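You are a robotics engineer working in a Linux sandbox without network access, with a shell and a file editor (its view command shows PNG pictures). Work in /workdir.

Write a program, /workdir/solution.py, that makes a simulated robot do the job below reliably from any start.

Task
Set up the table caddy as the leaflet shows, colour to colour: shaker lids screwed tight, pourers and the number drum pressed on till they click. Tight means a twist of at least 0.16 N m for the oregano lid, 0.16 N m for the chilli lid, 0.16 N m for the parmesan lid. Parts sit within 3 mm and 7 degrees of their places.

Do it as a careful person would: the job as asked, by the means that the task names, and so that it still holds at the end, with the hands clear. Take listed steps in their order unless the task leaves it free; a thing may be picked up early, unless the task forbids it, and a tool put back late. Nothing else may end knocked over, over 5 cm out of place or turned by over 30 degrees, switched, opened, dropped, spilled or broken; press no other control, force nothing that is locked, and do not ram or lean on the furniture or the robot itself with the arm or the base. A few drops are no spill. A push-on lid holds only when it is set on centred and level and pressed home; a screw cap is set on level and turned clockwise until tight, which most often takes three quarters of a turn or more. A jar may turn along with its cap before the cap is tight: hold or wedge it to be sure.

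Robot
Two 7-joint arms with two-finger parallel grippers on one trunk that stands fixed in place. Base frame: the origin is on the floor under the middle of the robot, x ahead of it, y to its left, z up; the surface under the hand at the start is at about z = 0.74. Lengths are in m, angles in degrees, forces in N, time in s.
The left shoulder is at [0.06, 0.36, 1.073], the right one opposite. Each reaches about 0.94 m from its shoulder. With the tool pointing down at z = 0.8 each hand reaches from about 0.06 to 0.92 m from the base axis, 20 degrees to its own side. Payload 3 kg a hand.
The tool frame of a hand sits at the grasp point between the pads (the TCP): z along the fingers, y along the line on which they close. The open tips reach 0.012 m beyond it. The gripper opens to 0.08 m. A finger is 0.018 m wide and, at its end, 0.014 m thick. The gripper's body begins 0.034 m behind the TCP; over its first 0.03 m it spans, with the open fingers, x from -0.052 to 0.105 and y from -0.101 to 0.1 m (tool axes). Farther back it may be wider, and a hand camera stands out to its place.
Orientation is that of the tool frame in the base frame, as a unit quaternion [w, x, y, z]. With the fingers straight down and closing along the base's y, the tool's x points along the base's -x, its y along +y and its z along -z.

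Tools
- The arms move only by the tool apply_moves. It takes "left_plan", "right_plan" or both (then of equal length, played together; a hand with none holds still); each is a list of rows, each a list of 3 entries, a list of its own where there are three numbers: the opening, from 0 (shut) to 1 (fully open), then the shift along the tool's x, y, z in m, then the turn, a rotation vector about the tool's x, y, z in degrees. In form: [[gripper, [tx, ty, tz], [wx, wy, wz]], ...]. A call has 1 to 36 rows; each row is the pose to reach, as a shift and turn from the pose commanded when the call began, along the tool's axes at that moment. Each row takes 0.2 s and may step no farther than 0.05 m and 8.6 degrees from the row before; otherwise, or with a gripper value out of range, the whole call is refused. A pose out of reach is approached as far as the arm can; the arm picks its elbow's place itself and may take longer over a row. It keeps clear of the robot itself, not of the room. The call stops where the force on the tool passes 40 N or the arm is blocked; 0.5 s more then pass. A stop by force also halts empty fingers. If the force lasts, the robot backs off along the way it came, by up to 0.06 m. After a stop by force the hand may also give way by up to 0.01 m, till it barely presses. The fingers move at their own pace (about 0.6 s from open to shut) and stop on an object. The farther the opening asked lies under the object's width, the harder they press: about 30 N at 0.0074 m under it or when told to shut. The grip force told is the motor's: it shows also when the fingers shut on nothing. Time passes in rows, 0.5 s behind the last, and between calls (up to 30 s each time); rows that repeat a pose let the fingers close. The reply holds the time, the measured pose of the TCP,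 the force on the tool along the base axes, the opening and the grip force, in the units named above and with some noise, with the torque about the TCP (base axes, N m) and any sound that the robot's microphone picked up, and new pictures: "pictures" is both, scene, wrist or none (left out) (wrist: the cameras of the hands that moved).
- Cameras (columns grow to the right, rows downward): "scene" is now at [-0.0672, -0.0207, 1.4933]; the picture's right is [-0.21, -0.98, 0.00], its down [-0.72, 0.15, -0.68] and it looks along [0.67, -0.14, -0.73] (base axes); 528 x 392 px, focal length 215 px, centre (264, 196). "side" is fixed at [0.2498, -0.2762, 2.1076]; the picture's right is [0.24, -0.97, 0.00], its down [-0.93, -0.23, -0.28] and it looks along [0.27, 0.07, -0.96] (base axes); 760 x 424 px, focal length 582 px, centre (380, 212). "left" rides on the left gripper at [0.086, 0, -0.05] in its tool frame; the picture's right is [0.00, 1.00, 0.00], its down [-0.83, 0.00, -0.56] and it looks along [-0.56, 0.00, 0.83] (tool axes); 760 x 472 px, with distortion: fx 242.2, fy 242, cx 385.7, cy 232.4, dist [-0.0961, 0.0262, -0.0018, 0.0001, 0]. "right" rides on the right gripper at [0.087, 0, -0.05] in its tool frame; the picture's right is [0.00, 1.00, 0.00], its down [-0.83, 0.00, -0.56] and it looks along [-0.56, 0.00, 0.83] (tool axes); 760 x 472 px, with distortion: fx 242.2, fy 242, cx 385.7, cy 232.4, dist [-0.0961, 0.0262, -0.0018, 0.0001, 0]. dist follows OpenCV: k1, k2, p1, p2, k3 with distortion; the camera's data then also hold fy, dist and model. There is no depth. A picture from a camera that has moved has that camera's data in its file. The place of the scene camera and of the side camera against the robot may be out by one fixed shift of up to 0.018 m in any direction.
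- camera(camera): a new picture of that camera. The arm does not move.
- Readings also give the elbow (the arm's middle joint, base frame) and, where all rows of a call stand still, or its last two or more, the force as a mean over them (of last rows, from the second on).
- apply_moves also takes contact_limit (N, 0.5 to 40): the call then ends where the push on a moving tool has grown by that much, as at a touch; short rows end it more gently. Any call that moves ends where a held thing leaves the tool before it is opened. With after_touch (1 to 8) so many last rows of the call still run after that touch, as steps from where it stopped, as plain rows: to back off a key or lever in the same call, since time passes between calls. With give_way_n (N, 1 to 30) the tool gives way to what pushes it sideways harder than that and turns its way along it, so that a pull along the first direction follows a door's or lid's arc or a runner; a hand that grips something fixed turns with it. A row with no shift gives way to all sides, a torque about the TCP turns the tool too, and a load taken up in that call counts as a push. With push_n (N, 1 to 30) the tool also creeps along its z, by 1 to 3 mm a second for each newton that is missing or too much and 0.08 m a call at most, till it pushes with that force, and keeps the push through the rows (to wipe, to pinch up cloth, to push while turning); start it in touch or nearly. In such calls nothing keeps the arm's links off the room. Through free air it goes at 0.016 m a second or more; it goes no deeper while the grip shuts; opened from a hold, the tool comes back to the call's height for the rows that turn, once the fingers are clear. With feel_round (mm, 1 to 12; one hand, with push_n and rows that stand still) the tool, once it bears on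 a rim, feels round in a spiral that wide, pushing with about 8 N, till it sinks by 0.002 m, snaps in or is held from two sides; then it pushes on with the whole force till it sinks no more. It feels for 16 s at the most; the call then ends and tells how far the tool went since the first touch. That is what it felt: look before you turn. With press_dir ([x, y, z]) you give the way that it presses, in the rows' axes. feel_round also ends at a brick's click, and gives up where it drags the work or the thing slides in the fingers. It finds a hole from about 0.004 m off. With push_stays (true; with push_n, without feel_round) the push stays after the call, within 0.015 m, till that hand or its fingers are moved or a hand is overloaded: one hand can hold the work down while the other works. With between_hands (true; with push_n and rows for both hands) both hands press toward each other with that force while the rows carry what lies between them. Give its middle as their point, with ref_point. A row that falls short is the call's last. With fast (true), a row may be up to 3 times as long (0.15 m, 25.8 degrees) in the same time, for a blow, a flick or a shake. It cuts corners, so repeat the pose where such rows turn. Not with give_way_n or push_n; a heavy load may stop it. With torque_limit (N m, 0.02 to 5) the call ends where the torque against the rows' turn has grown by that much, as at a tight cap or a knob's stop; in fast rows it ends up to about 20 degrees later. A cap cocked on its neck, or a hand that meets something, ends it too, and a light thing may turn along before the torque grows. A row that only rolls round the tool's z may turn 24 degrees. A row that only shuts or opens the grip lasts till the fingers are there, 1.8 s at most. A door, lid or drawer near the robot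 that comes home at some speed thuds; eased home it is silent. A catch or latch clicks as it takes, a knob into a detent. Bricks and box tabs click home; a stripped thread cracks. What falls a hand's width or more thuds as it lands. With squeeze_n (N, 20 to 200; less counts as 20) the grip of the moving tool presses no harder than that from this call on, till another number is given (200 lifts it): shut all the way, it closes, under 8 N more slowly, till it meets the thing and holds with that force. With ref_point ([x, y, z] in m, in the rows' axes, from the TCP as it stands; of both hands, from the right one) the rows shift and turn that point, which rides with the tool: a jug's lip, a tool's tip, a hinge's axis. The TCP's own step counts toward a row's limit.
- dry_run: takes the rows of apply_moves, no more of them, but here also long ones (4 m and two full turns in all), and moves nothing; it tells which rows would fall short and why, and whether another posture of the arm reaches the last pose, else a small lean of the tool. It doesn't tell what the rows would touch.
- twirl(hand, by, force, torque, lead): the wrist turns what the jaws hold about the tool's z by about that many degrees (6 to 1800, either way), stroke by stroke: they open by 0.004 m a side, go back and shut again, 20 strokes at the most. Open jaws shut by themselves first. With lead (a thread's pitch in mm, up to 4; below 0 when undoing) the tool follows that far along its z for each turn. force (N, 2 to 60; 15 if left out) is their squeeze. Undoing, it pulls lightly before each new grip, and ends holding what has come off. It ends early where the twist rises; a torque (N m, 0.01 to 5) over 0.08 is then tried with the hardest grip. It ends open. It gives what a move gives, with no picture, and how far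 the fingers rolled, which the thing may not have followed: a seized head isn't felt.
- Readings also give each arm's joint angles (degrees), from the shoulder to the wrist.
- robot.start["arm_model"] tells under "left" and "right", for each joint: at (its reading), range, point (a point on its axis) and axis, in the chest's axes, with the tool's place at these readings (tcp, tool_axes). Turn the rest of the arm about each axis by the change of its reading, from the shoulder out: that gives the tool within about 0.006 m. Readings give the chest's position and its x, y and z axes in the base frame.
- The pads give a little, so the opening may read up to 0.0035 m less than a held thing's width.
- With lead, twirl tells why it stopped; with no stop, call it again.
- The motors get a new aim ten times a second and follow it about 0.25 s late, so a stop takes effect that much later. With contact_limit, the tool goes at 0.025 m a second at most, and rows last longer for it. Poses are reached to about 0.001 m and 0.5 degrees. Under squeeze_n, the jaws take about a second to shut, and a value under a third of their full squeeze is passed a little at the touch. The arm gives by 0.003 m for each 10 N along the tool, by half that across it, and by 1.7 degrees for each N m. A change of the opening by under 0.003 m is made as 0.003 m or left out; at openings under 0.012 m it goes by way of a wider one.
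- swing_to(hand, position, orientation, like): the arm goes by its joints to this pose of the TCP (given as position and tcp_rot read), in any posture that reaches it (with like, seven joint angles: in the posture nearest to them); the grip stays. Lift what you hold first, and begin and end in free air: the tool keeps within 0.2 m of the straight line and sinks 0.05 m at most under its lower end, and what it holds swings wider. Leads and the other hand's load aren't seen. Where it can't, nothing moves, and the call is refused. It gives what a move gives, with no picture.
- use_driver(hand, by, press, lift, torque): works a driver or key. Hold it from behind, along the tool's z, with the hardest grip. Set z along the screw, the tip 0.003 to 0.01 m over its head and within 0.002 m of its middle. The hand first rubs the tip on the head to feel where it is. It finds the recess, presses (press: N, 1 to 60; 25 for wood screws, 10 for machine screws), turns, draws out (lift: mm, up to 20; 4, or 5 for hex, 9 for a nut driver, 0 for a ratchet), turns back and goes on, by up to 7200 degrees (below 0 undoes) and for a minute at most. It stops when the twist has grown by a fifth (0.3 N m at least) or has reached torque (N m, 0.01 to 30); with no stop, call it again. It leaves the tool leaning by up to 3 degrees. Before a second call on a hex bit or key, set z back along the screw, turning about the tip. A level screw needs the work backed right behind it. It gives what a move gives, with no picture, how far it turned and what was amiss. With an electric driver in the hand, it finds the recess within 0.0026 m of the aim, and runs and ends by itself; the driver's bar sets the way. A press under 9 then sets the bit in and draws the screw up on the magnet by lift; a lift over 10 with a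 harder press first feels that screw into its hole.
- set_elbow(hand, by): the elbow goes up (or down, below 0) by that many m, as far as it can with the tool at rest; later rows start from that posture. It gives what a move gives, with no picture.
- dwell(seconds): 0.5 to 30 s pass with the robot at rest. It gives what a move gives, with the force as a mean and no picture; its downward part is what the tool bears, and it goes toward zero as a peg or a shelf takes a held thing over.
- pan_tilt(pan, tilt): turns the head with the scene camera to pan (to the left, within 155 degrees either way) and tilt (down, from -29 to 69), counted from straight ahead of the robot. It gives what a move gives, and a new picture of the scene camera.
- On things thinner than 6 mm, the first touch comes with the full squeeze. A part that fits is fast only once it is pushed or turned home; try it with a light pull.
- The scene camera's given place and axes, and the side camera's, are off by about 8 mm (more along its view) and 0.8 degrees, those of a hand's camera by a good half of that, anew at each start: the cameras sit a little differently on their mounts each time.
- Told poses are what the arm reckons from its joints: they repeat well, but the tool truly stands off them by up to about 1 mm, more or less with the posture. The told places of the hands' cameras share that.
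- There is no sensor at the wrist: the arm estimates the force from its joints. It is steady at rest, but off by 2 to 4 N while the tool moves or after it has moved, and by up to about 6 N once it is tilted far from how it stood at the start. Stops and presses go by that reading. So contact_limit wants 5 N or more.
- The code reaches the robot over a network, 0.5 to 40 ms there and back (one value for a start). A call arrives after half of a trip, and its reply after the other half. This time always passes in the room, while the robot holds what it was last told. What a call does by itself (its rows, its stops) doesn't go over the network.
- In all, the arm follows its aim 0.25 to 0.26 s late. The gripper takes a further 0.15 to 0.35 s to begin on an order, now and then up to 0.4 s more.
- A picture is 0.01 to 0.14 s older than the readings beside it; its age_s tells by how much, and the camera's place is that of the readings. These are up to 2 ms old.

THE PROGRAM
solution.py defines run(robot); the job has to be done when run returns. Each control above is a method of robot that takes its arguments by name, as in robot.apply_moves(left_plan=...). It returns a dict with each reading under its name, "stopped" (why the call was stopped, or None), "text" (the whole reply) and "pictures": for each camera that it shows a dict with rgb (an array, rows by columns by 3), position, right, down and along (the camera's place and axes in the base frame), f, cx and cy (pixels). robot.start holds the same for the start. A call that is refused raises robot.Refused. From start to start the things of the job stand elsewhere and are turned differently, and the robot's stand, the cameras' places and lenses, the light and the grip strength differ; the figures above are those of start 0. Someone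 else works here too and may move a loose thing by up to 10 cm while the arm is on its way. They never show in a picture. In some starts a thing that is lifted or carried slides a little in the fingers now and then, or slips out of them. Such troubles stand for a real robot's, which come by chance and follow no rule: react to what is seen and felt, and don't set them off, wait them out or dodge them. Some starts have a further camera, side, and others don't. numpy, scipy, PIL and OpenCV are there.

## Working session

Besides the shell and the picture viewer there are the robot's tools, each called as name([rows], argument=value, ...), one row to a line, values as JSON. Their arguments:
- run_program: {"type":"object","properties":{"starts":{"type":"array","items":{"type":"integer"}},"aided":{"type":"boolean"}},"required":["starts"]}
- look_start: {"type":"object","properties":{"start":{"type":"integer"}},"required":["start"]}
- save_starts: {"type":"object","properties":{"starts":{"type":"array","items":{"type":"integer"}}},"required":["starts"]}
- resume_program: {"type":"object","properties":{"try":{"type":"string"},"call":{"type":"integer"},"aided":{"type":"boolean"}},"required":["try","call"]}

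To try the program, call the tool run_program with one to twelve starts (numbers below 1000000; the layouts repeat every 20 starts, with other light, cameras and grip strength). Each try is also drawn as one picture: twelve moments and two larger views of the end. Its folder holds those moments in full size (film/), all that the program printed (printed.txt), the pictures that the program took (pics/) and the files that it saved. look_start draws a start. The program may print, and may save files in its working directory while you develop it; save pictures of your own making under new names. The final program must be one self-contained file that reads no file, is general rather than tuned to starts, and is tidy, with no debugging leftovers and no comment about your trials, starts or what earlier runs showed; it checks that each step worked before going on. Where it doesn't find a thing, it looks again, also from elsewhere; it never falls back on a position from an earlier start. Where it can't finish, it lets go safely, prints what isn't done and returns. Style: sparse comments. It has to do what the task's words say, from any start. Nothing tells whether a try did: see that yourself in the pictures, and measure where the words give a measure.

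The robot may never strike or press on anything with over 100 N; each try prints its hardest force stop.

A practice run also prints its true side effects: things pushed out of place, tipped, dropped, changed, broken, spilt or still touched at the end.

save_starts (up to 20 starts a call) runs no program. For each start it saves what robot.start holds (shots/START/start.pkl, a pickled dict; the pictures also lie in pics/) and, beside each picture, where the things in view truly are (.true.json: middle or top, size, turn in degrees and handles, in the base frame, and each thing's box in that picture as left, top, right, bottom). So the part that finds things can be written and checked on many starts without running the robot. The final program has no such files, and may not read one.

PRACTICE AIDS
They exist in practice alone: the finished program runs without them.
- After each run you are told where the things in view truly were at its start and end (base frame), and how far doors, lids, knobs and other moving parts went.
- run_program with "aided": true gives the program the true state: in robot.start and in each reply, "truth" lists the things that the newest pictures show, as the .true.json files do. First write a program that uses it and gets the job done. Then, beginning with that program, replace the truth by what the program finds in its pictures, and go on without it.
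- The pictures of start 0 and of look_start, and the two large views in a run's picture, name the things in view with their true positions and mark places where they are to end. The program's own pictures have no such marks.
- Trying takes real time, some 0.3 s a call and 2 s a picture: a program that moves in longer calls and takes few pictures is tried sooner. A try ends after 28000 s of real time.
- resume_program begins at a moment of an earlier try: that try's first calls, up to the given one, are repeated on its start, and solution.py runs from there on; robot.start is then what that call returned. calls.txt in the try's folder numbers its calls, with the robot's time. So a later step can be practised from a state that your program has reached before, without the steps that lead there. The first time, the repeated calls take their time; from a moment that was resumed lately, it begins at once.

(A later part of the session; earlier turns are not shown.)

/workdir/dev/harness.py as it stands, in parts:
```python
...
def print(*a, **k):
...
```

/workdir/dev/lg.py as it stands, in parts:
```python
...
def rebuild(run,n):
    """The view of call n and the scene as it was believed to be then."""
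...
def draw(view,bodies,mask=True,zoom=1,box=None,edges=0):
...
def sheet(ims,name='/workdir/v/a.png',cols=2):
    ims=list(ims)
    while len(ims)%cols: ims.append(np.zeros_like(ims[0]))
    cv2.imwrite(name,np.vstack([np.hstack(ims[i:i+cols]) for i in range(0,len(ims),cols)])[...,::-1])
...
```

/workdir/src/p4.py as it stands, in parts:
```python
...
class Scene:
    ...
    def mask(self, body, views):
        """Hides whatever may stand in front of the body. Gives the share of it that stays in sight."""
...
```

run_program(starts=[1,7], aided=true)

```text
start 1: the program ran to its end; ended at 210 s after 142 calls; force stops 0; side effects: none; picture: runs/029_start1/film.png
truly, at the start (base frame, m): table caddy middle [0.691, -0.016, 0.753], turned -94.0 degrees; oil cruet middle [0.76, 0.252, 0.805], turned -129.0 degrees; vinegar cruet middle [0.593, -0.23, 0.805], turned 88.0 degrees; oregano shaker middle [0.646, 0.226, 0.778], turned 115.0 degrees; chilli shaker middle [0.549, 0.158, 0.778], turned 154.0 degrees; parmesan shaker middle [0.434, 0.033, 0.778], turned 175.0 degrees; toothpick dispenser middle [0.72, -0.414, 0.776], turned -97.0 degrees; napkin bundle middle [0.736, -0.317, 0.782], turned -87.0 degrees; number post middle [0.527, -0.089, 0.75], turned 78.0 degrees; oil pourer middle [0.731, 0.351, 0.755], turned 144.0 degrees; vinegar pourer middle [0.639, -0.331, 0.755], turned -83.0 degrees; oregano lid middle [0.437, -0.116, 0.748], turned -113.0 degrees; chilli lid middle [0.671, -0.49, 0.748], turned -98.0 degrees; parmesan lid middle [0.476, -0.222, 0.748], turned 132.0 degrees; number drum middle [0.466, 0.297, 0.76], turned 61.0 degrees
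truly, at the end (base frame, m): table caddy middle [0.691, -0.016, 0.753], turned -94.0 degrees; oil cruet middle [0.76, 0.252, 0.805], turned -129.0 degrees; vinegar cruet middle [0.593, -0.23, 0.805], turned 88.0 degrees; oregano shaker middle [0.646, 0.226, 0.778], turned 115.0 degrees; chilli shaker middle [0.549, 0.158, 0.778], turned 154.0 degrees; parmesan shaker middle [0.434, 0.033, 0.778], turned 175.0 degrees; toothpick dispenser middle [0.72, -0.414, 0.776], turned -97.0 degrees; napkin bundle middle [0.736, -0.317, 0.782], turned -87.0 degrees; number post middle [0.545, -0.093, 0.75], turned 97.0 degrees; oil pourer middle [0.614, 0.381, 0.755], turned 83.0 degrees; vinegar pourer middle [0.639, -0.331, 0.755], turned -83.0 degrees; oregano lid middle [0.437, -0.116, 0.748], turned -113.0 degrees; chilli lid middle [0.671, -0.49, 0.748], turned -98.0 degrees; parmesan lid middle [0.476, -0.222, 0.748], turned 132.0 degrees; number drum middle [0.466, 0.297, 0.76], turned 61.0 degrees
Not done: oil cruet, vinegar cruet, oil pourer, vinegar pourer, napkin bundle, number post, number drum, chilli shaker, parmesan shaker, oregano shaker, chilli lid, parmesan lid, oregano lid, toothpick dispenser

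start 7: the program ran to its end; ended at 232 s after 176 calls; force stops 0; side effects: none; picture: runs/029_start7/film.png
truly, at the start (base frame, m): table caddy middle [0.666, -0.04, 0.753], turned -90.0 degrees; oil cruet middle [0.671, 0.193, 0.805], turned 138.0 degrees; vinegar cruet middle [0.819, -0.145, 0.805], turned -149.0 degrees; oregano shaker middle [0.783, 0.349, 0.778], turned -129.0 degrees; chilli shaker middle [0.584, 0.231, 0.778], turned 132.0 degrees; parmesan shaker middle [0.572, 0.142, 0.778], turned 19.0 degrees; toothpick dispenser middle [0.525, -0.195, 0.776], turned 87.0 degrees; napkin bundle middle [0.782, -0.284, 0.782], turned -49.0 degrees; number post middle [0.535, -0.025, 0.75], turned 107.0 degrees; oil pourer middle [0.641, 0.356, 0.755], turned 89.0 degrees; vinegar pourer middle [0.476, -0.264, 0.755], turned 103.0 degrees; oregano lid middle [0.585, -0.401, 0.748], turned 13.0 degrees; chilli lid middle [0.413, 0.024, 0.748], turned 95.0 degrees; parmesan lid middle [0.682, -0.263, 0.748], turned 175.0 degrees; number drum middle [0.485, 0.253, 0.76], turned -16.0 degrees
truly, at the end (base frame, m): table caddy middle [0.666, -0.04, 0.753], turned -90.0 degrees; oil cruet middle [0.671, 0.193, 0.805], turned 138.0 degrees; vinegar cruet middle [0.819, -0.145, 0.805], turned -149.0 degrees; oregano shaker middle [0.783, 0.349, 0.778], turned -129.0 degrees; chilli shaker middle [0.584, 0.231, 0.778], turned 132.0 degrees; parmesan shaker middle [0.572, 0.142, 0.778], turned 19.0 degrees; toothpick dispenser middle [0.525, -0.195, 0.776], turned 87.0 degrees; napkin bundle middle [0.782, -0.284, 0.782], turned -49.0 degrees; number post middle [0.505, -0.028, 0.75], turned 123.0 degrees; oil pourer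 middle [0.632, 0.437, 0.755], turned -9.0 degrees; vinegar pourer middle [0.473, -0.482, 0.755], turned -8.0 degrees; oregano lid middle [0.585, -0.401, 0.748], turned 13.0 degrees; chilli lid middle [0.413, 0.024, 0.748], turned 95.0 degrees; parmesan lid middle [0.682, -0.263, 0.748], turned 175.0 degrees; number drum middle [0.485, 0.253, 0.76], turned -16.0 degrees
Not done: oil cruet, vinegar cruet, oil pourer, vinegar pourer, napkin bundle, number post, number drum, chilli shaker, parmesan shaker, oregano shaker, chilli lid, parmesan lid, oregano lid, toothpick dispenser
```

```bash
cd /workdir && for s in 1 7; do grep -v "survey\|load \|=====" runs/029_start$s/dev.txt | sed "s/'name': //; s/'size': [^]]*], //; s/'foot_top_z.*//" | cut -c1-170; done
```

```text
[34 48s] SKEW oil pourer 20 {'oil pourer', 'centre': [0.731, 0.351, 0.755], 'yaw': 144.0, 'tilt': 90, 
[34 48s]   planned width 0.03468916134676496
[34 48s]  pick oil pourer left cost 4.5 lean -25>-25 head 126>115
[36 68s]    confirm oil pourer True 0.75/0.75 moved 1 [-2.6  0.4  0. ] tilt 90.0/90
[39 70s]    confirm oil pourer True 0.71/0.71 moved 1 [-1.9 -0.2  0. ] tilt 90.0/90
[42 75s]   closed w=0.032 [-0.9  1.   0. ] tilt 90.0/90
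[43 75s]   grasp [-0.8  1.  -0. ] tilt 90.0/90 seen 0.73/41 [-1.8  0.2  0.8 -0.  -1.  -0. ]
[43 75s]   set down
[48 82s]   lower h=-0.0 stop dev [0.3 0. ] F [0.  1.1 5. ] true off x -168.2 y 31.9 z 0.755 tilt 90
[51 84s] DOWN [-3.7 -1.3 -0. ] tilt 90.0/90 {'oil pourer', 'centre': [0.662, 0.393, 0.755], 'yaw': 43.0, 'tilt': 90, 
[51 84s]    confirm oil pourer True 0.67/0.67 moved 3 [-1.9  0.5 -0. ] tilt 90.0/90
[51 84s] SKEW oil pourer -38 {'oil pourer', 'centre': [0.662, 0.393, 0.755], 'yaw': 43.0, 'tilt': 90, 
[51 84s]   planned width 0.03533789063938916
[51 84s]  pick oil pourer left cost 4.3 lean 0>0 head 173>-142
[54 94s]    confirm oil pourer True 0.70/0.70 moved 1 [-2.4  0.5 -0. ] tilt 90.0/90
[57 96s]    confirm oil pourer True 0.77/0.77 moved 0 [-2.1  0.6 -0. ] tilt 90.0/90
[60 101s]   closed w=0.0328 [-2.1 -1.4 -0. ] tilt 90.0/90
[61 101s]   grasp [-2.  -0.8 -0. ] tilt 90.1/90 seen 0.49/41 [ 1.6 -0.1 -0.3 -0.   1.3 -0. ]
[61 101s]   set down
[66 107s]   lower h=-0.0 stop dev [-0.3  0.5] F [-2.3  1.7  4.5] true off x -19.3 y -179.7 z 0.755 tilt 90
[69 109s] DOWN [-0.5 -2.  -0. ] tilt 90.0/90 {'oil pourer', 'centre': [0.634, 0.382, 0.755], 'yaw': 88.0, 'tilt': 90, 
[69 109s]    confirm oil pourer True 0.76/0.76 moved 1 [-1.4 -0.6 -0. ] tilt 90.0/90
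[69 109s] SKEW oil pourer 55 {'oil pourer', 'centre': [0.634, 0.382, 0.755], 'yaw': 88.0, 'tilt': 90, 
[69 109s]   planned width 0.03277118193202223
[69 109s]  pick oil pourer left cost 3.8 lean -25>-25 head 124>125
[72 116s]    confirm oil pourer True 0.75/0.75 moved 1 [-1.4  0.2 -0. ] tilt 90.0/90
[75 119s]    confirm oil pourer True 0.79/0.79 moved 0 [-1.4  0.1 -0. ] tilt 90.0/90
[78 124s]   closed w=0.0313 [ 0.7 -0.9  1. ] tilt 90.0/94
[79 124s]   grasp [ 0.7 -0.8  1. ] tilt 90.0/94 seen 0.40/42 [-0.1  0.1  0.1  0.  -0.8 -0. ]
[79 124s]   set down
[84 129s]   lower h=-0.1 stop dev [0.  0.3] F [-1.3  1.7  3.7] true off x -190.0 y 46.3 z 0.754 tilt 94
[87 131s] DOWN [-0.5 -1.   0. ] tilt 90.0/90 {'oil pourer', 'centre': [0.614, 0.381, 0.755], 'yaw': 83.0, 'tilt': 90, 
[87 131s]    confirm oil pourer True 0.66/0.66 moved 1 [-0.5 -1.   0. ] tilt 90.0/90
[87 131s] SKEW vinegar pourer 20 {'vinegar pourer', 'centre': [0.639, -0.331, 0.755], 'yaw': -83.0, 'tilt': 90, 
[87 131s] trouble vinegar pourer the vinegar pourer is in the way [0.0799, 0.0464]
[87 131s] RECOVER
[91 139s] HUNT vinegar pourer
[95 143s]  hunted [-1.2 -0.5  0. ] tilt 90.0/90
[95 143s] AFTER {'vinegar pourer', 'centre': [0.639, -0.331, 0.755], 'yaw': -83.0, 'tilt': 90, 
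[95 143s] SKEW vinegar pourer -38 {'vinegar pourer', 'centre': [0.639, -0.331, 0.755], 'yaw': -83.0, 'tilt': 90, 
[95 143s] trouble vinegar pourer the vinegar pourer is in the way [0.0799, 0.0464]
[95 143s] RECOVER
[97 146s] HUNT vinegar pourer
[101 151s]  hunted [-1.4 -0.1  0. ] tilt 90.0/90
[101 151s] AFTER {'vinegar pourer', 'centre': [0.639, -0.331, 0.755], 'yaw': -83.0, 'tilt': 90, 
[101 151s] SKEW vinegar pourer 55 {'vinegar pourer', 'centre': [0.639, -0.331, 0.755], 'yaw': -83.0, 'tilt': 90, 
[101 151s] trouble vinegar pourer the vinegar pourer is in the way [0.0799, 0.0464]
[101 151s] RECOVER
[103 154s] HUNT vinegar pourer
[107 158s]  hunted [-1.2 -0.   0. ] tilt 90.0/90
[107 158s] AFTER {'vinegar pourer', 'centre': [0.639, -0.331, 0.755], 'yaw': -83.0, 'tilt': 90, 
[107 158s] SKEW number post 20 {'number post', 'centre': [0.527, -0.089, 0.75], 'yaw': 78.0, 'tilt': 90, 
[107 158s]   planned width 0.02783501966630988
[107 158s]  pick number post left cost 2.3 lean -25>-25 head -122>-65
[110 165s]    confirm number post True 0.74/0.74 moved 1 [-0.7  0.5  0. ] tilt 90.0/90
[113 167s]    confirm number post True 0.44/0.48 moved 1 [-0.3  0.3  0. ] tilt 90.0/90
[117 172s] trouble number post it isn't between the fingers as planned [0.0799, 0.0414]
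[117 172s] RECOVER
[121 180s] HUNT number post
[125 185s]  hunted [-1.  -0.3 -0. ] tilt 90.0/90
[125 185s] AFTER {'number post', 'centre': [0.525, -0.088, 0.75], 'yaw': 57.0, 'tilt': 90, 
[125 185s] SKEW number post -38 {'number post', 'centre': [0.525, -0.088, 0.75], 'yaw': 57.0, 'tilt': 90, 
[125 185s]   planned width 0.03944350557857249
[125 185s]  pick number post right cost 3.3 lean -25>-25 head -85>-97
[127 189s]    confirm number post True 0.79/0.79 moved 1 [ 0.3 -1.2 -0. ] tilt 90.0/90
[130 192s]    confirm number post True 0.64/0.64 moved 1 [-0.9 -1.  -0. ] tilt 90.0/90
[134 198s] trouble number post it isn't between the fingers as planned [0.0533, 0.0414]
[134 198s] RECOVER
[137 201s] HUNT number post
[141 207s]  hunted [ 0.  -0.3  0. ] tilt 90.0/90
[141 207s] AFTER {'number post', 'centre': [0.545, -0.093, 0.75], 'yaw': 97.0, 'tilt': 90, 
[142 210s] PRINT Not done: oil cruet, vinegar cruet, oil pourer, vinegar pourer, napkin bundle, number post, number drum, chilli shaker, parmesan shaker, oregano shaker, 
[142 210s] cpu 23
[34 51s] SKEW oil pourer 20 {'oil pourer', 'centre': [0.641, 0.356, 0.755], 'yaw': 89.0, 'tilt': 90, 
[34 51s]   planned width 0.03468916134676496
[34 51s]  pick oil pourer left cost 2.5 lean -15>-15 head 67>70
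[36 71s]    confirm oil pourer True 0.77/0.77 moved 2 [ 0.2 -0.2 -0. ] tilt 90.0/90
[39 73s]    confirm oil pourer True 0.76/0.76 moved 0 [-0.3 -0.  -0. ] tilt 90.0/90
[42 78s]   closed w=0.0325 [ 0.8 -1.2 -0. ] tilt 90.0/90
[43 78s]   grasp [ 0.7 -1.2  0. ] tilt 89.9/90 seen 0.39/41 [-1.4  0.1 -0.1 -0.  -1.2  0. ]
[43 78s]   set down
[48 84s]   lower h=-0.3 stop dev [ 0.2 -0.1] F [-2.2  0.6  1.2] true off x -177.7 y 108.2 z 0.755 tilt 90
[51 86s] DOWN [-3.  -0.5  0. ] tilt 90.0/90 {'oil pourer', 'centre': [0.633, 0.397, 0.755], 'yaw': 0.0, 'tilt': 90, 
[51 86s]    confirm oil pourer True 0.79/0.79 moved 2 [-0.8 -0.5  0. ] tilt 90.0/90
[51 86s] SKEW oil pourer -38 {'oil pourer', 'centre': [0.633, 0.397, 0.755], 'yaw': 0.0, 'tilt': 90, 
[51 86s]   planned width 0.03533789063938916
[51 86s]  pick oil pourer left cost 2.7 lean -25>-25 head 128>128
[54 89s]    confirm oil pourer True 0.74/0.74 moved 1 [-1.2 -0.1  0. ] tilt 90.0/90
[57 92s]    confirm oil pourer True 0.79/0.79 moved 1 [-1.4 -0.5  0. ] tilt 90.0/90
[60 97s]   closed w=0.0328 [-2.2 -1.5  0. ] tilt 90.0/90
[61 97s]   grasp [-1.6 -1.   0. ] tilt 89.9/90 seen 0.51/43 [-1.6 -0.1  0.4 -0.  -1.7  0. ]
[61 97s]   set down
[66 103s]   lower h=0.0 stop dev [0.  0.3] F [1.  1.1 0.2] true off x -201.9 y -107.1 z 0.755 tilt 91
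[69 105s] DOWN [-1.  -1.5 -0. ] tilt 90.0/90 {'oil pourer', 'centre': [0.631, 0.418, 0.755], 'yaw': 0.0, 'tilt': 90, 
[69 105s]    confirm oil pourer True 0.78/0.78 moved 1 [-0.5 -0.6 -0. ] tilt 90.0/90
[69 105s] SKEW oil pourer 55 {'oil pourer', 'centre': [0.631, 0.418, 0.755], 'yaw': 0.0, 'tilt': 90, 
[69 105s]   planned width 0.03277118193202223
[69 105s]  pick oil pourer left cost 3.6 lean -25>-25 head 34>35
[72 109s]    confirm oil pourer True 0.80/0.80 moved 1 [ 0.1  0.2 -0. ] tilt 90.0/90
[75 112s]    confirm oil pourer True 0.78/0.78 moved 1 [-0.1 -0.7 -0. ] tilt 90.0/90
[78 117s]   closed w=0.0319 [-2.1 -1.7  1. ] tilt 90.0/93
[79 117s]   grasp [-1.8 -2.1  1. ] tilt 89.9/93 seen 0.15/41 [-0.1  0.   0.1  0.  -0.  -0. ]
[79 117s]   set down
[84 122s]   lower h=-0.3 stop dev [1.4 0.1] F [-0.2  1.7  0.3] true off x -109.4 y 222.5 z 0.754 tilt 93
[87 124s] DOWN [-2.  -0.5 -0. ] tilt 90.0/90 {'oil pourer', 'centre': [0.632, 0.437, 0.755], 'yaw': -9.0, 'tilt': 90, 
[87 124s]    confirm oil pourer True 0.60/0.60 moved 1 [-1.6 -0.3 -0. ] tilt 90.0/90
[87 124s] SKEW vinegar pourer 20 {'vinegar pourer', 'centre': [0.476, -0.264, 0.755], 'yaw': 103.0, 'tilt': 90, 
[87 124s]   planned width 0.03468916134676496
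[87 124s]  pick vinegar pourer right cost 3.3 lean 0>0 head 83>70
[91 131s]    confirm vinegar pourer True 0.80/0.80 moved 0 [-0.4 -1.1  0. ] tilt 90.0/90
[94 134s]    confirm vinegar pourer True 0.73/0.73 moved 1 [-0.9 -0.6  0. ] tilt 90.0/90
[97 139s]   closed w=0.0325 [-0.7 -0.8  0. ] tilt 90.0/90
[98 139s]   grasp [-0.6 -0.8  0. ] tilt 89.9/90 seen 0.23/40 [-0.5  0.  -0.6 -0.  -0.2  0. ]
[98 139s]   set down
[103 145s]   lower h=0.1 stop dev [-0.1 -0.3] F [ 0.1 -1.3 -3.1] true off x 436.6 y 211.6 z 0.755 tilt 90
[106 147s] DOWN [-4.  -0.5  0. ] tilt 90.0/90 {'vinegar pourer', 'centre': [0.474, -0.483, 0.755], 'yaw': -1.0, 'tilt': 90, 
[106 147s]    confirm vinegar pourer True 0.72/0.72 moved 2 [-1.8 -0.1  0. ] tilt 90.0/90
[106 147s] SKEW vinegar pourer -38 {'vinegar pourer', 'centre': [0.474, -0.483, 0.755], 'yaw': -1.0, 'tilt': 90, 
[106 147s]   planned width 0.03533789063938916
[106 147s]  pick vinegar pourer right cost 3.1 lean -25>-25 head 127>128
[109 151s]    confirm vinegar pourer True 0.77/0.77 moved 1 [-1.   0.1  0. ] tilt 90.0/90
[112 153s]    confirm vinegar pourer True 0.70/0.70 moved 1 [-1.5 -0.8  0. ] tilt 90.0/90
[115 158s]   closed w=0.0328 [-1.4 -1.   0. ] tilt 90.0/90
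[116 158s]   grasp [-1.8 -1.2  0.1] tilt 89.8/90 seen 0.60/43 [-1.5 -0.1  1.5  0.  -1.4 -0. ]
[116 158s]   set down
[121 163s]   lower h=0.1 stop dev [-0.5  0.2] F [ 0.2 -0.1 -1. ] true off x 51.3 y 481.4 z 0.755 tilt 90
[124 165s] DOWN [-1.  -1.5  0. ] tilt 90.0/90 {'vinegar pourer', 'centre': [0.471, -0.482, 0.755], 'yaw': 0.0, 'tilt': 90, 
[124 165s]    confirm vinegar pourer True 0.72/0.72 moved 0 [-0.5 -1.6  0. ] tilt 90.0/90
[124 165s] SKEW vinegar pourer 55 {'vinegar pourer', 'centre': [0.471, -0.482, 0.755], 'yaw': 0.0, 'tilt': 90, 
[124 165s]   planned width 0.03277118193202223
[124 165s]  pick vinegar pourer right cost 3.6 lean -25>-25 head 35>35
[127 169s]    confirm vinegar pourer True 0.78/0.78 moved 1 [-0.1 -0.7  0. ] tilt 90.0/90
[130 172s]    confirm vinegar pourer True 0.72/0.72 moved 0 [-0.8 -0.5  0. ] tilt 90.0/90
[133 177s]   closed w=0.0316 [-3.6 -1.5  0. ] tilt 90.0/92
[134 177s]   grasp [-3.6 -1.6 -0. ] tilt 90.1/92 seen 0.07/42 [-0.   0.  -0.9  0.   0.1  0. ]
[134 177s]   set down
[139 182s]   lower h=-0.3 stop dev [0. 0.] F [ 1.5  1.5 -2.6] true off x 476.7 y -77.5 z 0.754 tilt 92
[142 184s] DOWN [-3.  -1.5  0. ] tilt 90.0/90 {'vinegar pourer', 'centre': [0.473, -0.482, 0.755], 'yaw': -8.0, 'tilt': 90, 
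[142 184s]    confirm vinegar pourer True 0.58/0.58 moved 1 [-2.8 -0.2  0. ] tilt 90.0/90
[142 184s] SKEW number post 20 {'number post', 'centre': [0.535, -0.025, 0.75], 'yaw': 107.0, 'tilt': 90, 
[142 184s]   planned width 0.02783501966630988
[142 184s]  pick number post right cost 2.4 lean -25>-25 head -93>-110
[145 190s]    confirm number post True 0.61/0.61 moved 2 [ 0.  -0.7  0. ] tilt 90.0/90
[148 192s]    confirm number post True 0.43/0.66 moved 4 [-1.9  2.4  0. ] tilt 90.0/90
[152 198s] trouble number post it isn't between the fingers as planned [0.0415, 0.047]
[152 198s] RECOVER
[155 201s] HUNT number post
[159 206s]  hunted [-0.3 -0.8  0. ] tilt 90.0/90
[159 206s] AFTER {'number post', 'centre': [0.524, -0.027, 0.75], 'yaw': 86.0, 'tilt': 90, 
[159 206s] SKEW number post -38 {'number post', 'centre': [0.524, -0.027, 0.75], 'yaw': 86.0, 'tilt': 90, 
[159 206s]   planned width 0.03944350557857249
[159 206s]  pick number post right cost 3.4 lean -15>-15 head -55>-97
[161 211s]    confirm number post True 0.60/0.60 moved 1 [ 0.1 -0.2  0. ] tilt 90.0/90
[164 214s]    confirm number post True 0.49/0.51 moved 1 [-1.2 -0.4  0. ] tilt 90.0/90
[168 220s] trouble number post it isn't between the fingers as planned [0.0534, 0.047]
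[168 220s] RECOVER
[171 223s] HUNT number post
[175 228s]  hunted [-0.7 -0.8  0. ] tilt 90.0/90
[175 228s] AFTER {'number post', 'centre': [0.505, -0.028, 0.75], 'yaw': 123.0, 'tilt': 90, 
[176 232s] PRINT Not done: oil cruet, vinegar cruet, oil pourer, vinegar pourer, napkin bundle, number post, number drum, chilli shaker, parmesan shaker, oregano shaker, 
[176 232s] cpu 24
```

```bash
cd /workdir && awk '/===== vinegar pourer/,/===== napkin/' runs/028_start76/dev.txt | cut -c1-170 | head -70; grep -n "UNSEEN" -B8 -A3 runs/028_start76/dev.txt | cut -c1-170
```

```text
[156 246s] ===== vinegar pourer
[156 246s]  pick vinegar pourer right cost 4.3 lean -15>75 head -50>113
[160 254s]    confirm vinegar pourer True 0.87/0.87 moved 2 [-1.  -0.2  0. ] tilt 90.0/90
[163 257s]    confirm vinegar pourer True 0.88/0.88 moved 1 [-0.7 -1.   0. ] tilt 90.0/90
[166 262s]   closed w=0.0289 [0.3 0.2 0. ] tilt 90.0/90
[167 262s]   grasp [-0.1 -0.2 -0. ] tilt 90.0/90 seen 0.32/31 [-0.7 -0.  -0.2 -0.  -0.5  0. ]
[170 269s]    load 0.23/31 [ 0.1 -0.   0.1 -0.  -0.   0. ] [-0.7  0.9  2.8] tilt 0.3/0
[170 269s]    load 0.23/31 [ 0.1 -0.   0.1 -0.  -0.  -0. ] [-0.7  0.9  2.8] tilt 0.3/0
[170 269s]    caddy 0.00/0 moved [0. 0. 0.] [ 0.8 -0.2  0.2] tilt 0.0/0
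[172 270s]    load 0.10/31 [-0.7 -0.  -0.7 -0.  -0.1 -0. ] [-0.   0.2  2.7] tilt 0.1/1
[172 270s]    load 0.00/33 [-0.  0. -0. -0. -0. -0.] [-0.   0.2  2.7] tilt 0.1/1
[172 270s]    caddy 0.00/0 moved [0. 0. 0.] [ 0.8 -0.2  0.2] tilt 0.0/0
[172 270s]    cruet 0.02/41 moved [ 0. -0.  0.] [-0.6 -0.1  0.2] tilt 0.0/0
[172 270s]    cruet 0.40/43 moved [-0.1  4.2  0. ] [-0.7  4.1  0.2] tilt 0.0/0
[174 272s]   lower h=15.3 stop dev [-0.1  0.4] F [-1.3 -0.8  1.2] true off x -4.1 y -0.6 z 0.904 tilt 1
[176 273s]    load 0.00/31 [ 0. -0.  0. -0.  0. -0.] [-0.1  0.3  2.7] tilt 0.1/1
[176 273s]    load 0.00/31 [ 0. -0.  0. -0.  0. -0.] [-0.1  0.3  2.7] tilt 0.1/1
[176 273s]    caddy 0.00/0 moved [0. 0. 0.] [ 0.8 -0.2  0.2] tilt 0.0/0
[176 273s]    cruet 0.36/44 moved [-0. -0.  0.] [-0.7  4.1  0.2] tilt 0.0/0
[176 273s]    cruet 0.39/44 moved [0.3 0.  0. ] [-0.4  4.1  0.2] tilt 0.0/0
[178 275s]   lower h=15.3 stop dev [-0.2  0.3] F [-2.  -0.5  0.6] true off x -5.0 y -1.0 z 0.904 tilt 1
[180 276s]    load 0.00/31 [-0.  0.  0.  0.  0.  0.] [0.2 0.8 1.9] tilt 0.1/1
[180 276s]    load 0.00/31 [-0.  0.  0.  0.  0.  0.] [0.2 0.8 1.9] tilt 0.1/1
[180 276s]    caddy 0.00/0 moved [0. 0. 0.] [ 0.8 -0.2  0.2] tilt 0.0/0
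[180 276s]    cruet 0.26/42 moved [ 0.1 -0.2  0. ] [-0.7  3.9  0.2] tilt 0.0/0
[180 276s]    cruet 0.33/42 moved [-0.2 -0.5  0. ] [-1.   3.6  0.2] tilt 0.0/0
[182 278s]   lower h=14.3 stop dev [ 0.8 -0. ] F [-0.7 -1.2 -0.1] true off x -1.4 y -1.7 z 0.903 tilt 1
[184 279s]    load 0.00/31 [ 0. -0.  0.  0.  0.  0.] [-0.1  0.8  2.2] tilt 0.1/1
[184 279s]    load 0.00/31 [ 0. -0.  0.  0.  0.  0.] [-0.1  0.8  2.2] tilt 0.1/1
[184 279s]    caddy 0.00/0 moved [0. 0. 0.] [ 0.8 -0.2  0.2] tilt 0.0/0
[184 279s]    cruet 0.33/45 moved [-0.   0.1  0. ] [-0.7  4.2  0.2] tilt 0.0/0
[184 279s]    cruet 0.38/45 moved [0.6 0.7 0. ] [-0.1  4.8  0.2] tilt 0.0/0
[186 281s]   lower h=15.4 stop dev [-0.1  0.2] F [-1.7 -0.5  1. ] true off x -4.6 y -2.0 z 0.904 tilt 1
[188 282s]    load 0.00/31 [ 0.  0. -0.  0. -0.  0.] [0.1 0.4 2.7] tilt 0.1/1
[188 282s]    load 0.00/31 [ 0.  0. -0.  0. -0.  0.] [0.1 0.4 2.7] tilt 0.1/1
[188 282s]    caddy 0.00/0 moved [0. 0. 0.] [ 0.8 -0.2  0.2] tilt 0.0/0
[188 282s]    cruet 0.35/43 moved [-0.   0.1  0. ] [-0.8  4.2  0.2] tilt 0.0/0
[188 282s]    cruet 0.40/43 moved [-0.1  0.3  0. ] [-0.8  4.4  0.2] tilt 0.0/0
[190 284s]   lower h=15.3 stop dev [0.5 0.8] F [-1.2 -0.1  1.4] true off x -4.5 y 0.3 z 0.904 tilt 2
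[192 285s]    load 0.00/31 [ 0.  0. -0. -0.  0. -0.] [-0.2  0.1  2. ] tilt 0.1/2
[192 285s]    load 0.00/31 [ 0.  0. -0. -0.  0. -0.] [-0.2  0.1  2. ] tilt 0.1/2
[192 285s]    caddy 0.00/0 moved [0. 0. 0.] [ 0.8 -0.2  0.2] tilt 0.0/0
[192 285s]    cruet 0.35/43 moved [-0.   0.1  0. ] [-0.8  4.1  0.2] tilt 0.0/0
[192 285s]    cruet 0.37/43 moved [0.2 0.2 0. ] [-0.6  4.3  0.2] tilt 0.0/0
[194 287s]   lower h=15.2 stop dev [0.  0.8] F [-1.3 -1.1  0.9] true off x -3.3 y -2.5 z 0.904 tilt 2
[196 288s]    load 0.00/31 [-0.  0.  0. -0. -0. -0.] [-0.4  0.7  2.6] tilt 0.1/2
[196 288s]    load 0.00/31 [-0.  0.  0. -0. -0. -0.] [-0.4  0.7  2.6] tilt 0.1/2
[196 288s]    caddy 0.00/0 moved [0. 0. 0.] [ 0.8 -0.2  0.2] tilt 0.0/0
[196 288s]    cruet 0.26/43 moved [-0.   0.1  0. ] [-0.8  4.2  0.2] tilt 0.0/0
[196 288s]    cruet 0.37/43 moved [-0.   0.6  0. ] [-0.8  4.6  0.2] tilt 0.0/0
[198 290s]   lower h=13.9 stop dev [-0.   0.2] F [-2.  -1.3  0.5] true off x -3.5 y 0.7 z 0.903 tilt 4
[200 291s]    load 0.00/31 [ 0. -0.  0.  0.  0. -0.] [-0.1  0.2  2.4] tilt 0.1/4
[200 291s]    load 0.00/31 [ 0. -0.  0.  0.  0. -0.] [-0.1  0.2  2.4] tilt 0.1/4
[200 291s]    caddy 0.00/0 moved [0. 0. 0.] [ 0.8 -0.2  0.2] tilt 0.0/0
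[200 291s]    cruet 0.34/44 moved [-0.  0.  0.] [-0.7  4.1  0.2] tilt 0.0/0
[200 291s]    cruet 0.40/43 moved [0.3 0.  0. ] [-0.4  4.1  0.2] tilt 0.0/0
[202 294s]   lower h=14.8 stop dev [0.2 0.5] F [-1.6 -0.1  0.7] true off x -6.7 y 0.4 z 0.903 tilt 4
[204 294s]    load 0.00/31 [ 0.  0.  0. -0. -0. -0.] [-0.   0.4  2.9] tilt 0.1/4
[204 294s]    load 0.00/31 [ 0.  0.  0. -0. -0. -0.] [-0.   0.4  2.9] tilt 0.1/4
[204 294s]    caddy 0.00/0 moved [0. 0. 0.] [ 0.8 -0.2  0.2] tilt 0.0/0
[204 294s]    cruet 0.38/42 moved [-0.   0.1  0. ] [-0.8  4.2  0.2] tilt 0.0/0
[204 294s]    cruet 0.33/42 moved [-0.1  0.3  0. ] [-0.8  4.4  0.2] tilt 0.0/0
[206 296s]   lower h=14.6 stop dev [0.  0.4] F [-1.1 -0.8  0.9] true off x -6.8 y -1.8 z 0.904 tilt 4
[208 298s]    load 0.00/31 [-0.  0.  0.  0.  0.  0.] [0.5 0.1 2.2] tilt 0.1/4
[208 298s]    load 0.00/31 [-0.  0.  0.  0.  0.  0.] [0.5 0.1 2.2] tilt 0.1/4
[208 298s]    caddy 0.00/0 moved [0. 0. 0.] [ 0.8 -0.2  0.2] tilt 0.0/0
[208 298s]    cruet 0.29/41 moved [ 0.  -0.1  0. ] [-0.7  4.1  0.2] tilt 0.0/0
[208 298s]    cruet 0.34/41 moved [ 0.4 -0.1  0. ] [-0.3  4.   0.2] tilt 0.0/0
[210 300s]   lower h=4.3 stop dev [0.4 0. ] F [-1.  -1.   1.9] true off x -2.2 y 0.1 z 0.893 tilt 4
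[211 302s]    > apply_moves heard: snap
138-[220 313s]    confirm napkin bundle True 0.80/0.80 moved 1 [1.9 1.2 0.5] tilt 0.0/0
139-[223 318s]   closed w=0.0275 [-0.3  0.2 -0.5] tilt 0.0/0
140-[224 318s]   grasp [ 0.4  0.4 -0.5] tilt 0.2/0 seen 0.65/113 [ 0.7 -0.2 -1.4 -0.   0.8  0. ]
141-[227 321s]    load 0.62/113 [ 0.1  0.  -0.  -0.  -0.  -0. ] [-0.3  0.6  0.3] tilt 0.2/0
142-[227 321s]    caddy 1.00/308 moved [-0.5  0.3 -0. ] [0.3 0.1 0.2] tilt 0.0/0
143-[229 322s]    load 0.61/113 [ 0.2  0.  -0.1  0.  -0.  -0. ] [0.  0.3 0.5] tilt 0.2/0
144-[229 322s]    caddy 0.94/564 moved [ 0.4 -0.1  0.2] [0.6 0.  0.4] tilt 0.0/0
145-[231 326s]   lower h=-0.2 stop dev [0.4 0.2] F [-1.6 -0.5  1. ] true off x -0.0 y -1.0 z 0.791 tilt 0
146:[234 328s]  UNSEEN napkin bundle 1
147-[237 331s] ===== number post
148-[237 331s]  pick number post left cost 6.2 lean -35>55 head -90>-90
149-[240 339s]    confirm number post True 0.75/0.75 moved 1 [0.4 0.5 0. ] tilt 90.0/90
```

```bash
cd /workdir && python3 - <<'EOF'
import glob,re
for f in sorted(glob.glob('runs/02[78]*/dev.txt')):
    L=open(f).read().split('\n'); seen=set()
    for a,b in zip(L,L[1:]):
        m=re.match(r'\[(\d+) \d+s\]\s+(cruet|shaker) ',a); n=re.match(r'\[(\d+) \d+s\]\s+(cruet|shaker) ',b)
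        if m and n and m.group(1)==n.group(1) and not('76' in f and int(m.group(1))>173): print(f[5:16],a.split('tilt')[0],'|',b.split(']',1)[1])
EOF
cat > /tmp/v.py <<'EOF'
exec(open('/workdir/dev/lg.py').read())
ims=[]
for n in (170,172):
    v,sc,k=rebuild('028_start76',n); b=sc.bodies['vinegar cruet']; sc.mask(b,[v])
    ims+=[draw(v,[],False,2,(200,100,580,400)),draw(v,[b,sc.bodies['vinegar pourer']],True,2,(200,100,580,400))]
sheet(ims)
EOF
python3 /tmp/v.py
```

```text
028_start41 [128 175s]    cruet 0.15/48 moved [ 0. -0.  0.] [-0.8  1.8 -0.4]  |     cruet 0.56/48 moved [ 0.9 -1.   0. ] [ 0.1  0.8 -0.4] tilt 0.0/0
028_start41 [423 585s]    shaker 0.39/184 moved [ 0.2 -0.3  0. ] [-1.   1.  -0.3]  |     shaker 0.45/184 moved [ 0.8 -0.6  0. ] [-0.4  0.7 -0.3] tilt 0.0/0
028_start45 [129 178s]    cruet 0.21/43 moved [ 0.2 -0.2  0. ] [-0.5  0.8  0.3]  |     cruet 0.72/43 moved [ 0.  -1.1  0. ] [-0.7 -0.1  0.3] tilt 0.0/0
028_start46 [263 328s]    shaker 0.24/89 moved [-0.  0.  0.] [-0.3 -0.1 -0.1]  |     shaker 0.22/89 moved [0.1 0.8 0. ] [-0.2  0.7 -0.1] tilt 0.0/0
028_start47 [400 543s]    shaker 0.35/170 moved [-0.1 -0.   0. ] [ 0.5 -0.4 -0.2]  |     shaker 0.37/171 moved [-0.4 -0.2  0. ] [ 0.2 -0.6 -0.2] tilt 0.0/0
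028_start49 [120 166s]    cruet 0.34/83 moved [-0.3 -0.2  0. ] [ 0.9  1.  -0.3]  |     cruet 0.56/81 moved [-0.7 -0.9  0. ] [ 0.6  0.4 -0.3] tilt 0.0/0
028_start49 [297 363s]    shaker 0.29/94 moved [-0.1  0.1  0. ] [-1.1 -0.1 -0.5]  |     shaker 0.29/90 moved [0.3 0.6 0. ] [-0.7  0.5 -0.5] tilt 0.0/0
028_start52 [455 620s]    shaker 0.20/173 moved [ 0.1 -0.1  0. ] [-0.6  0.7 -0.2]  |     shaker 0.35/173 moved [ 0.3 -1.   0. ] [-0.5 -0.1 -0.2] tilt 0.0/0
028_start53 [297 402s]    shaker 0.17/98 moved [-0.  0.  0.] [ 0.4  0.7 -0.1]  |     shaker 0.22/96 moved [-0.5  0.1  0. ] [ 0.   0.7 -0.1] tilt 0.0/0
028_start54 [92 136s]    cruet 0.14/42 moved [0.1 0.1 0. ] [ 1.  -0.2 -0.1]  |     cruet 0.90/41 moved [-0.3  1.2  0. ] [ 0.6  0.8 -0.1] tilt 0.0/0
028_start54 [417 593s]    shaker 0.35/169 moved [-0.1  0.3  0. ] [-0.4 -0.4 -0.1]  |     shaker 0.41/170 moved [-0.5  0.7  0. ] [-0.8 -0.  -0.1] tilt 0.0/0
028_start55 [115 160s]    cruet 0.00/9 moved [0. 0. 0.] [ 0.  -0.4 -0.2]  |     cruet 0.00/9 moved [0. 0. 0.] [ 0.  -0.4 -0.2] tilt 0.0/0
028_start71 [121 181s]    cruet 0.00/0 moved [0. 0. 0.] [-0.9 -0.5 -0.1]  |     cruet 0.00/0 moved [0. 0. 0.] [-0.9 -0.5 -0.1] tilt 0.0/0
028_start71 [144 210s]    cruet 0.12/50 moved [0. 0. 0.] [-0.3 -0.8 -0.1]  |     cruet 0.63/49 moved [ 0.8 -1.8  0. ] [ 0.4 -2.6 -0.1] tilt 0.0/0
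028_start71 [387 538s]    shaker 0.28/183 moved [-0.3 -0.2  0. ] [ 0.1  0.3 -0.4]  |     shaker 0.53/182 moved [-0.7 -0.9  0. ] [-0.3 -0.4 -0.4] tilt 0.0/0
028_start76 [172 270s]    cruet 0.02/41 moved [ 0. -0.  0.] [-0.6 -0.1  0.2]  |     cruet 0.40/43 moved [-0.1  4.2  0. ] [-0.7  4.1  0.2] tilt 0.0/0
```

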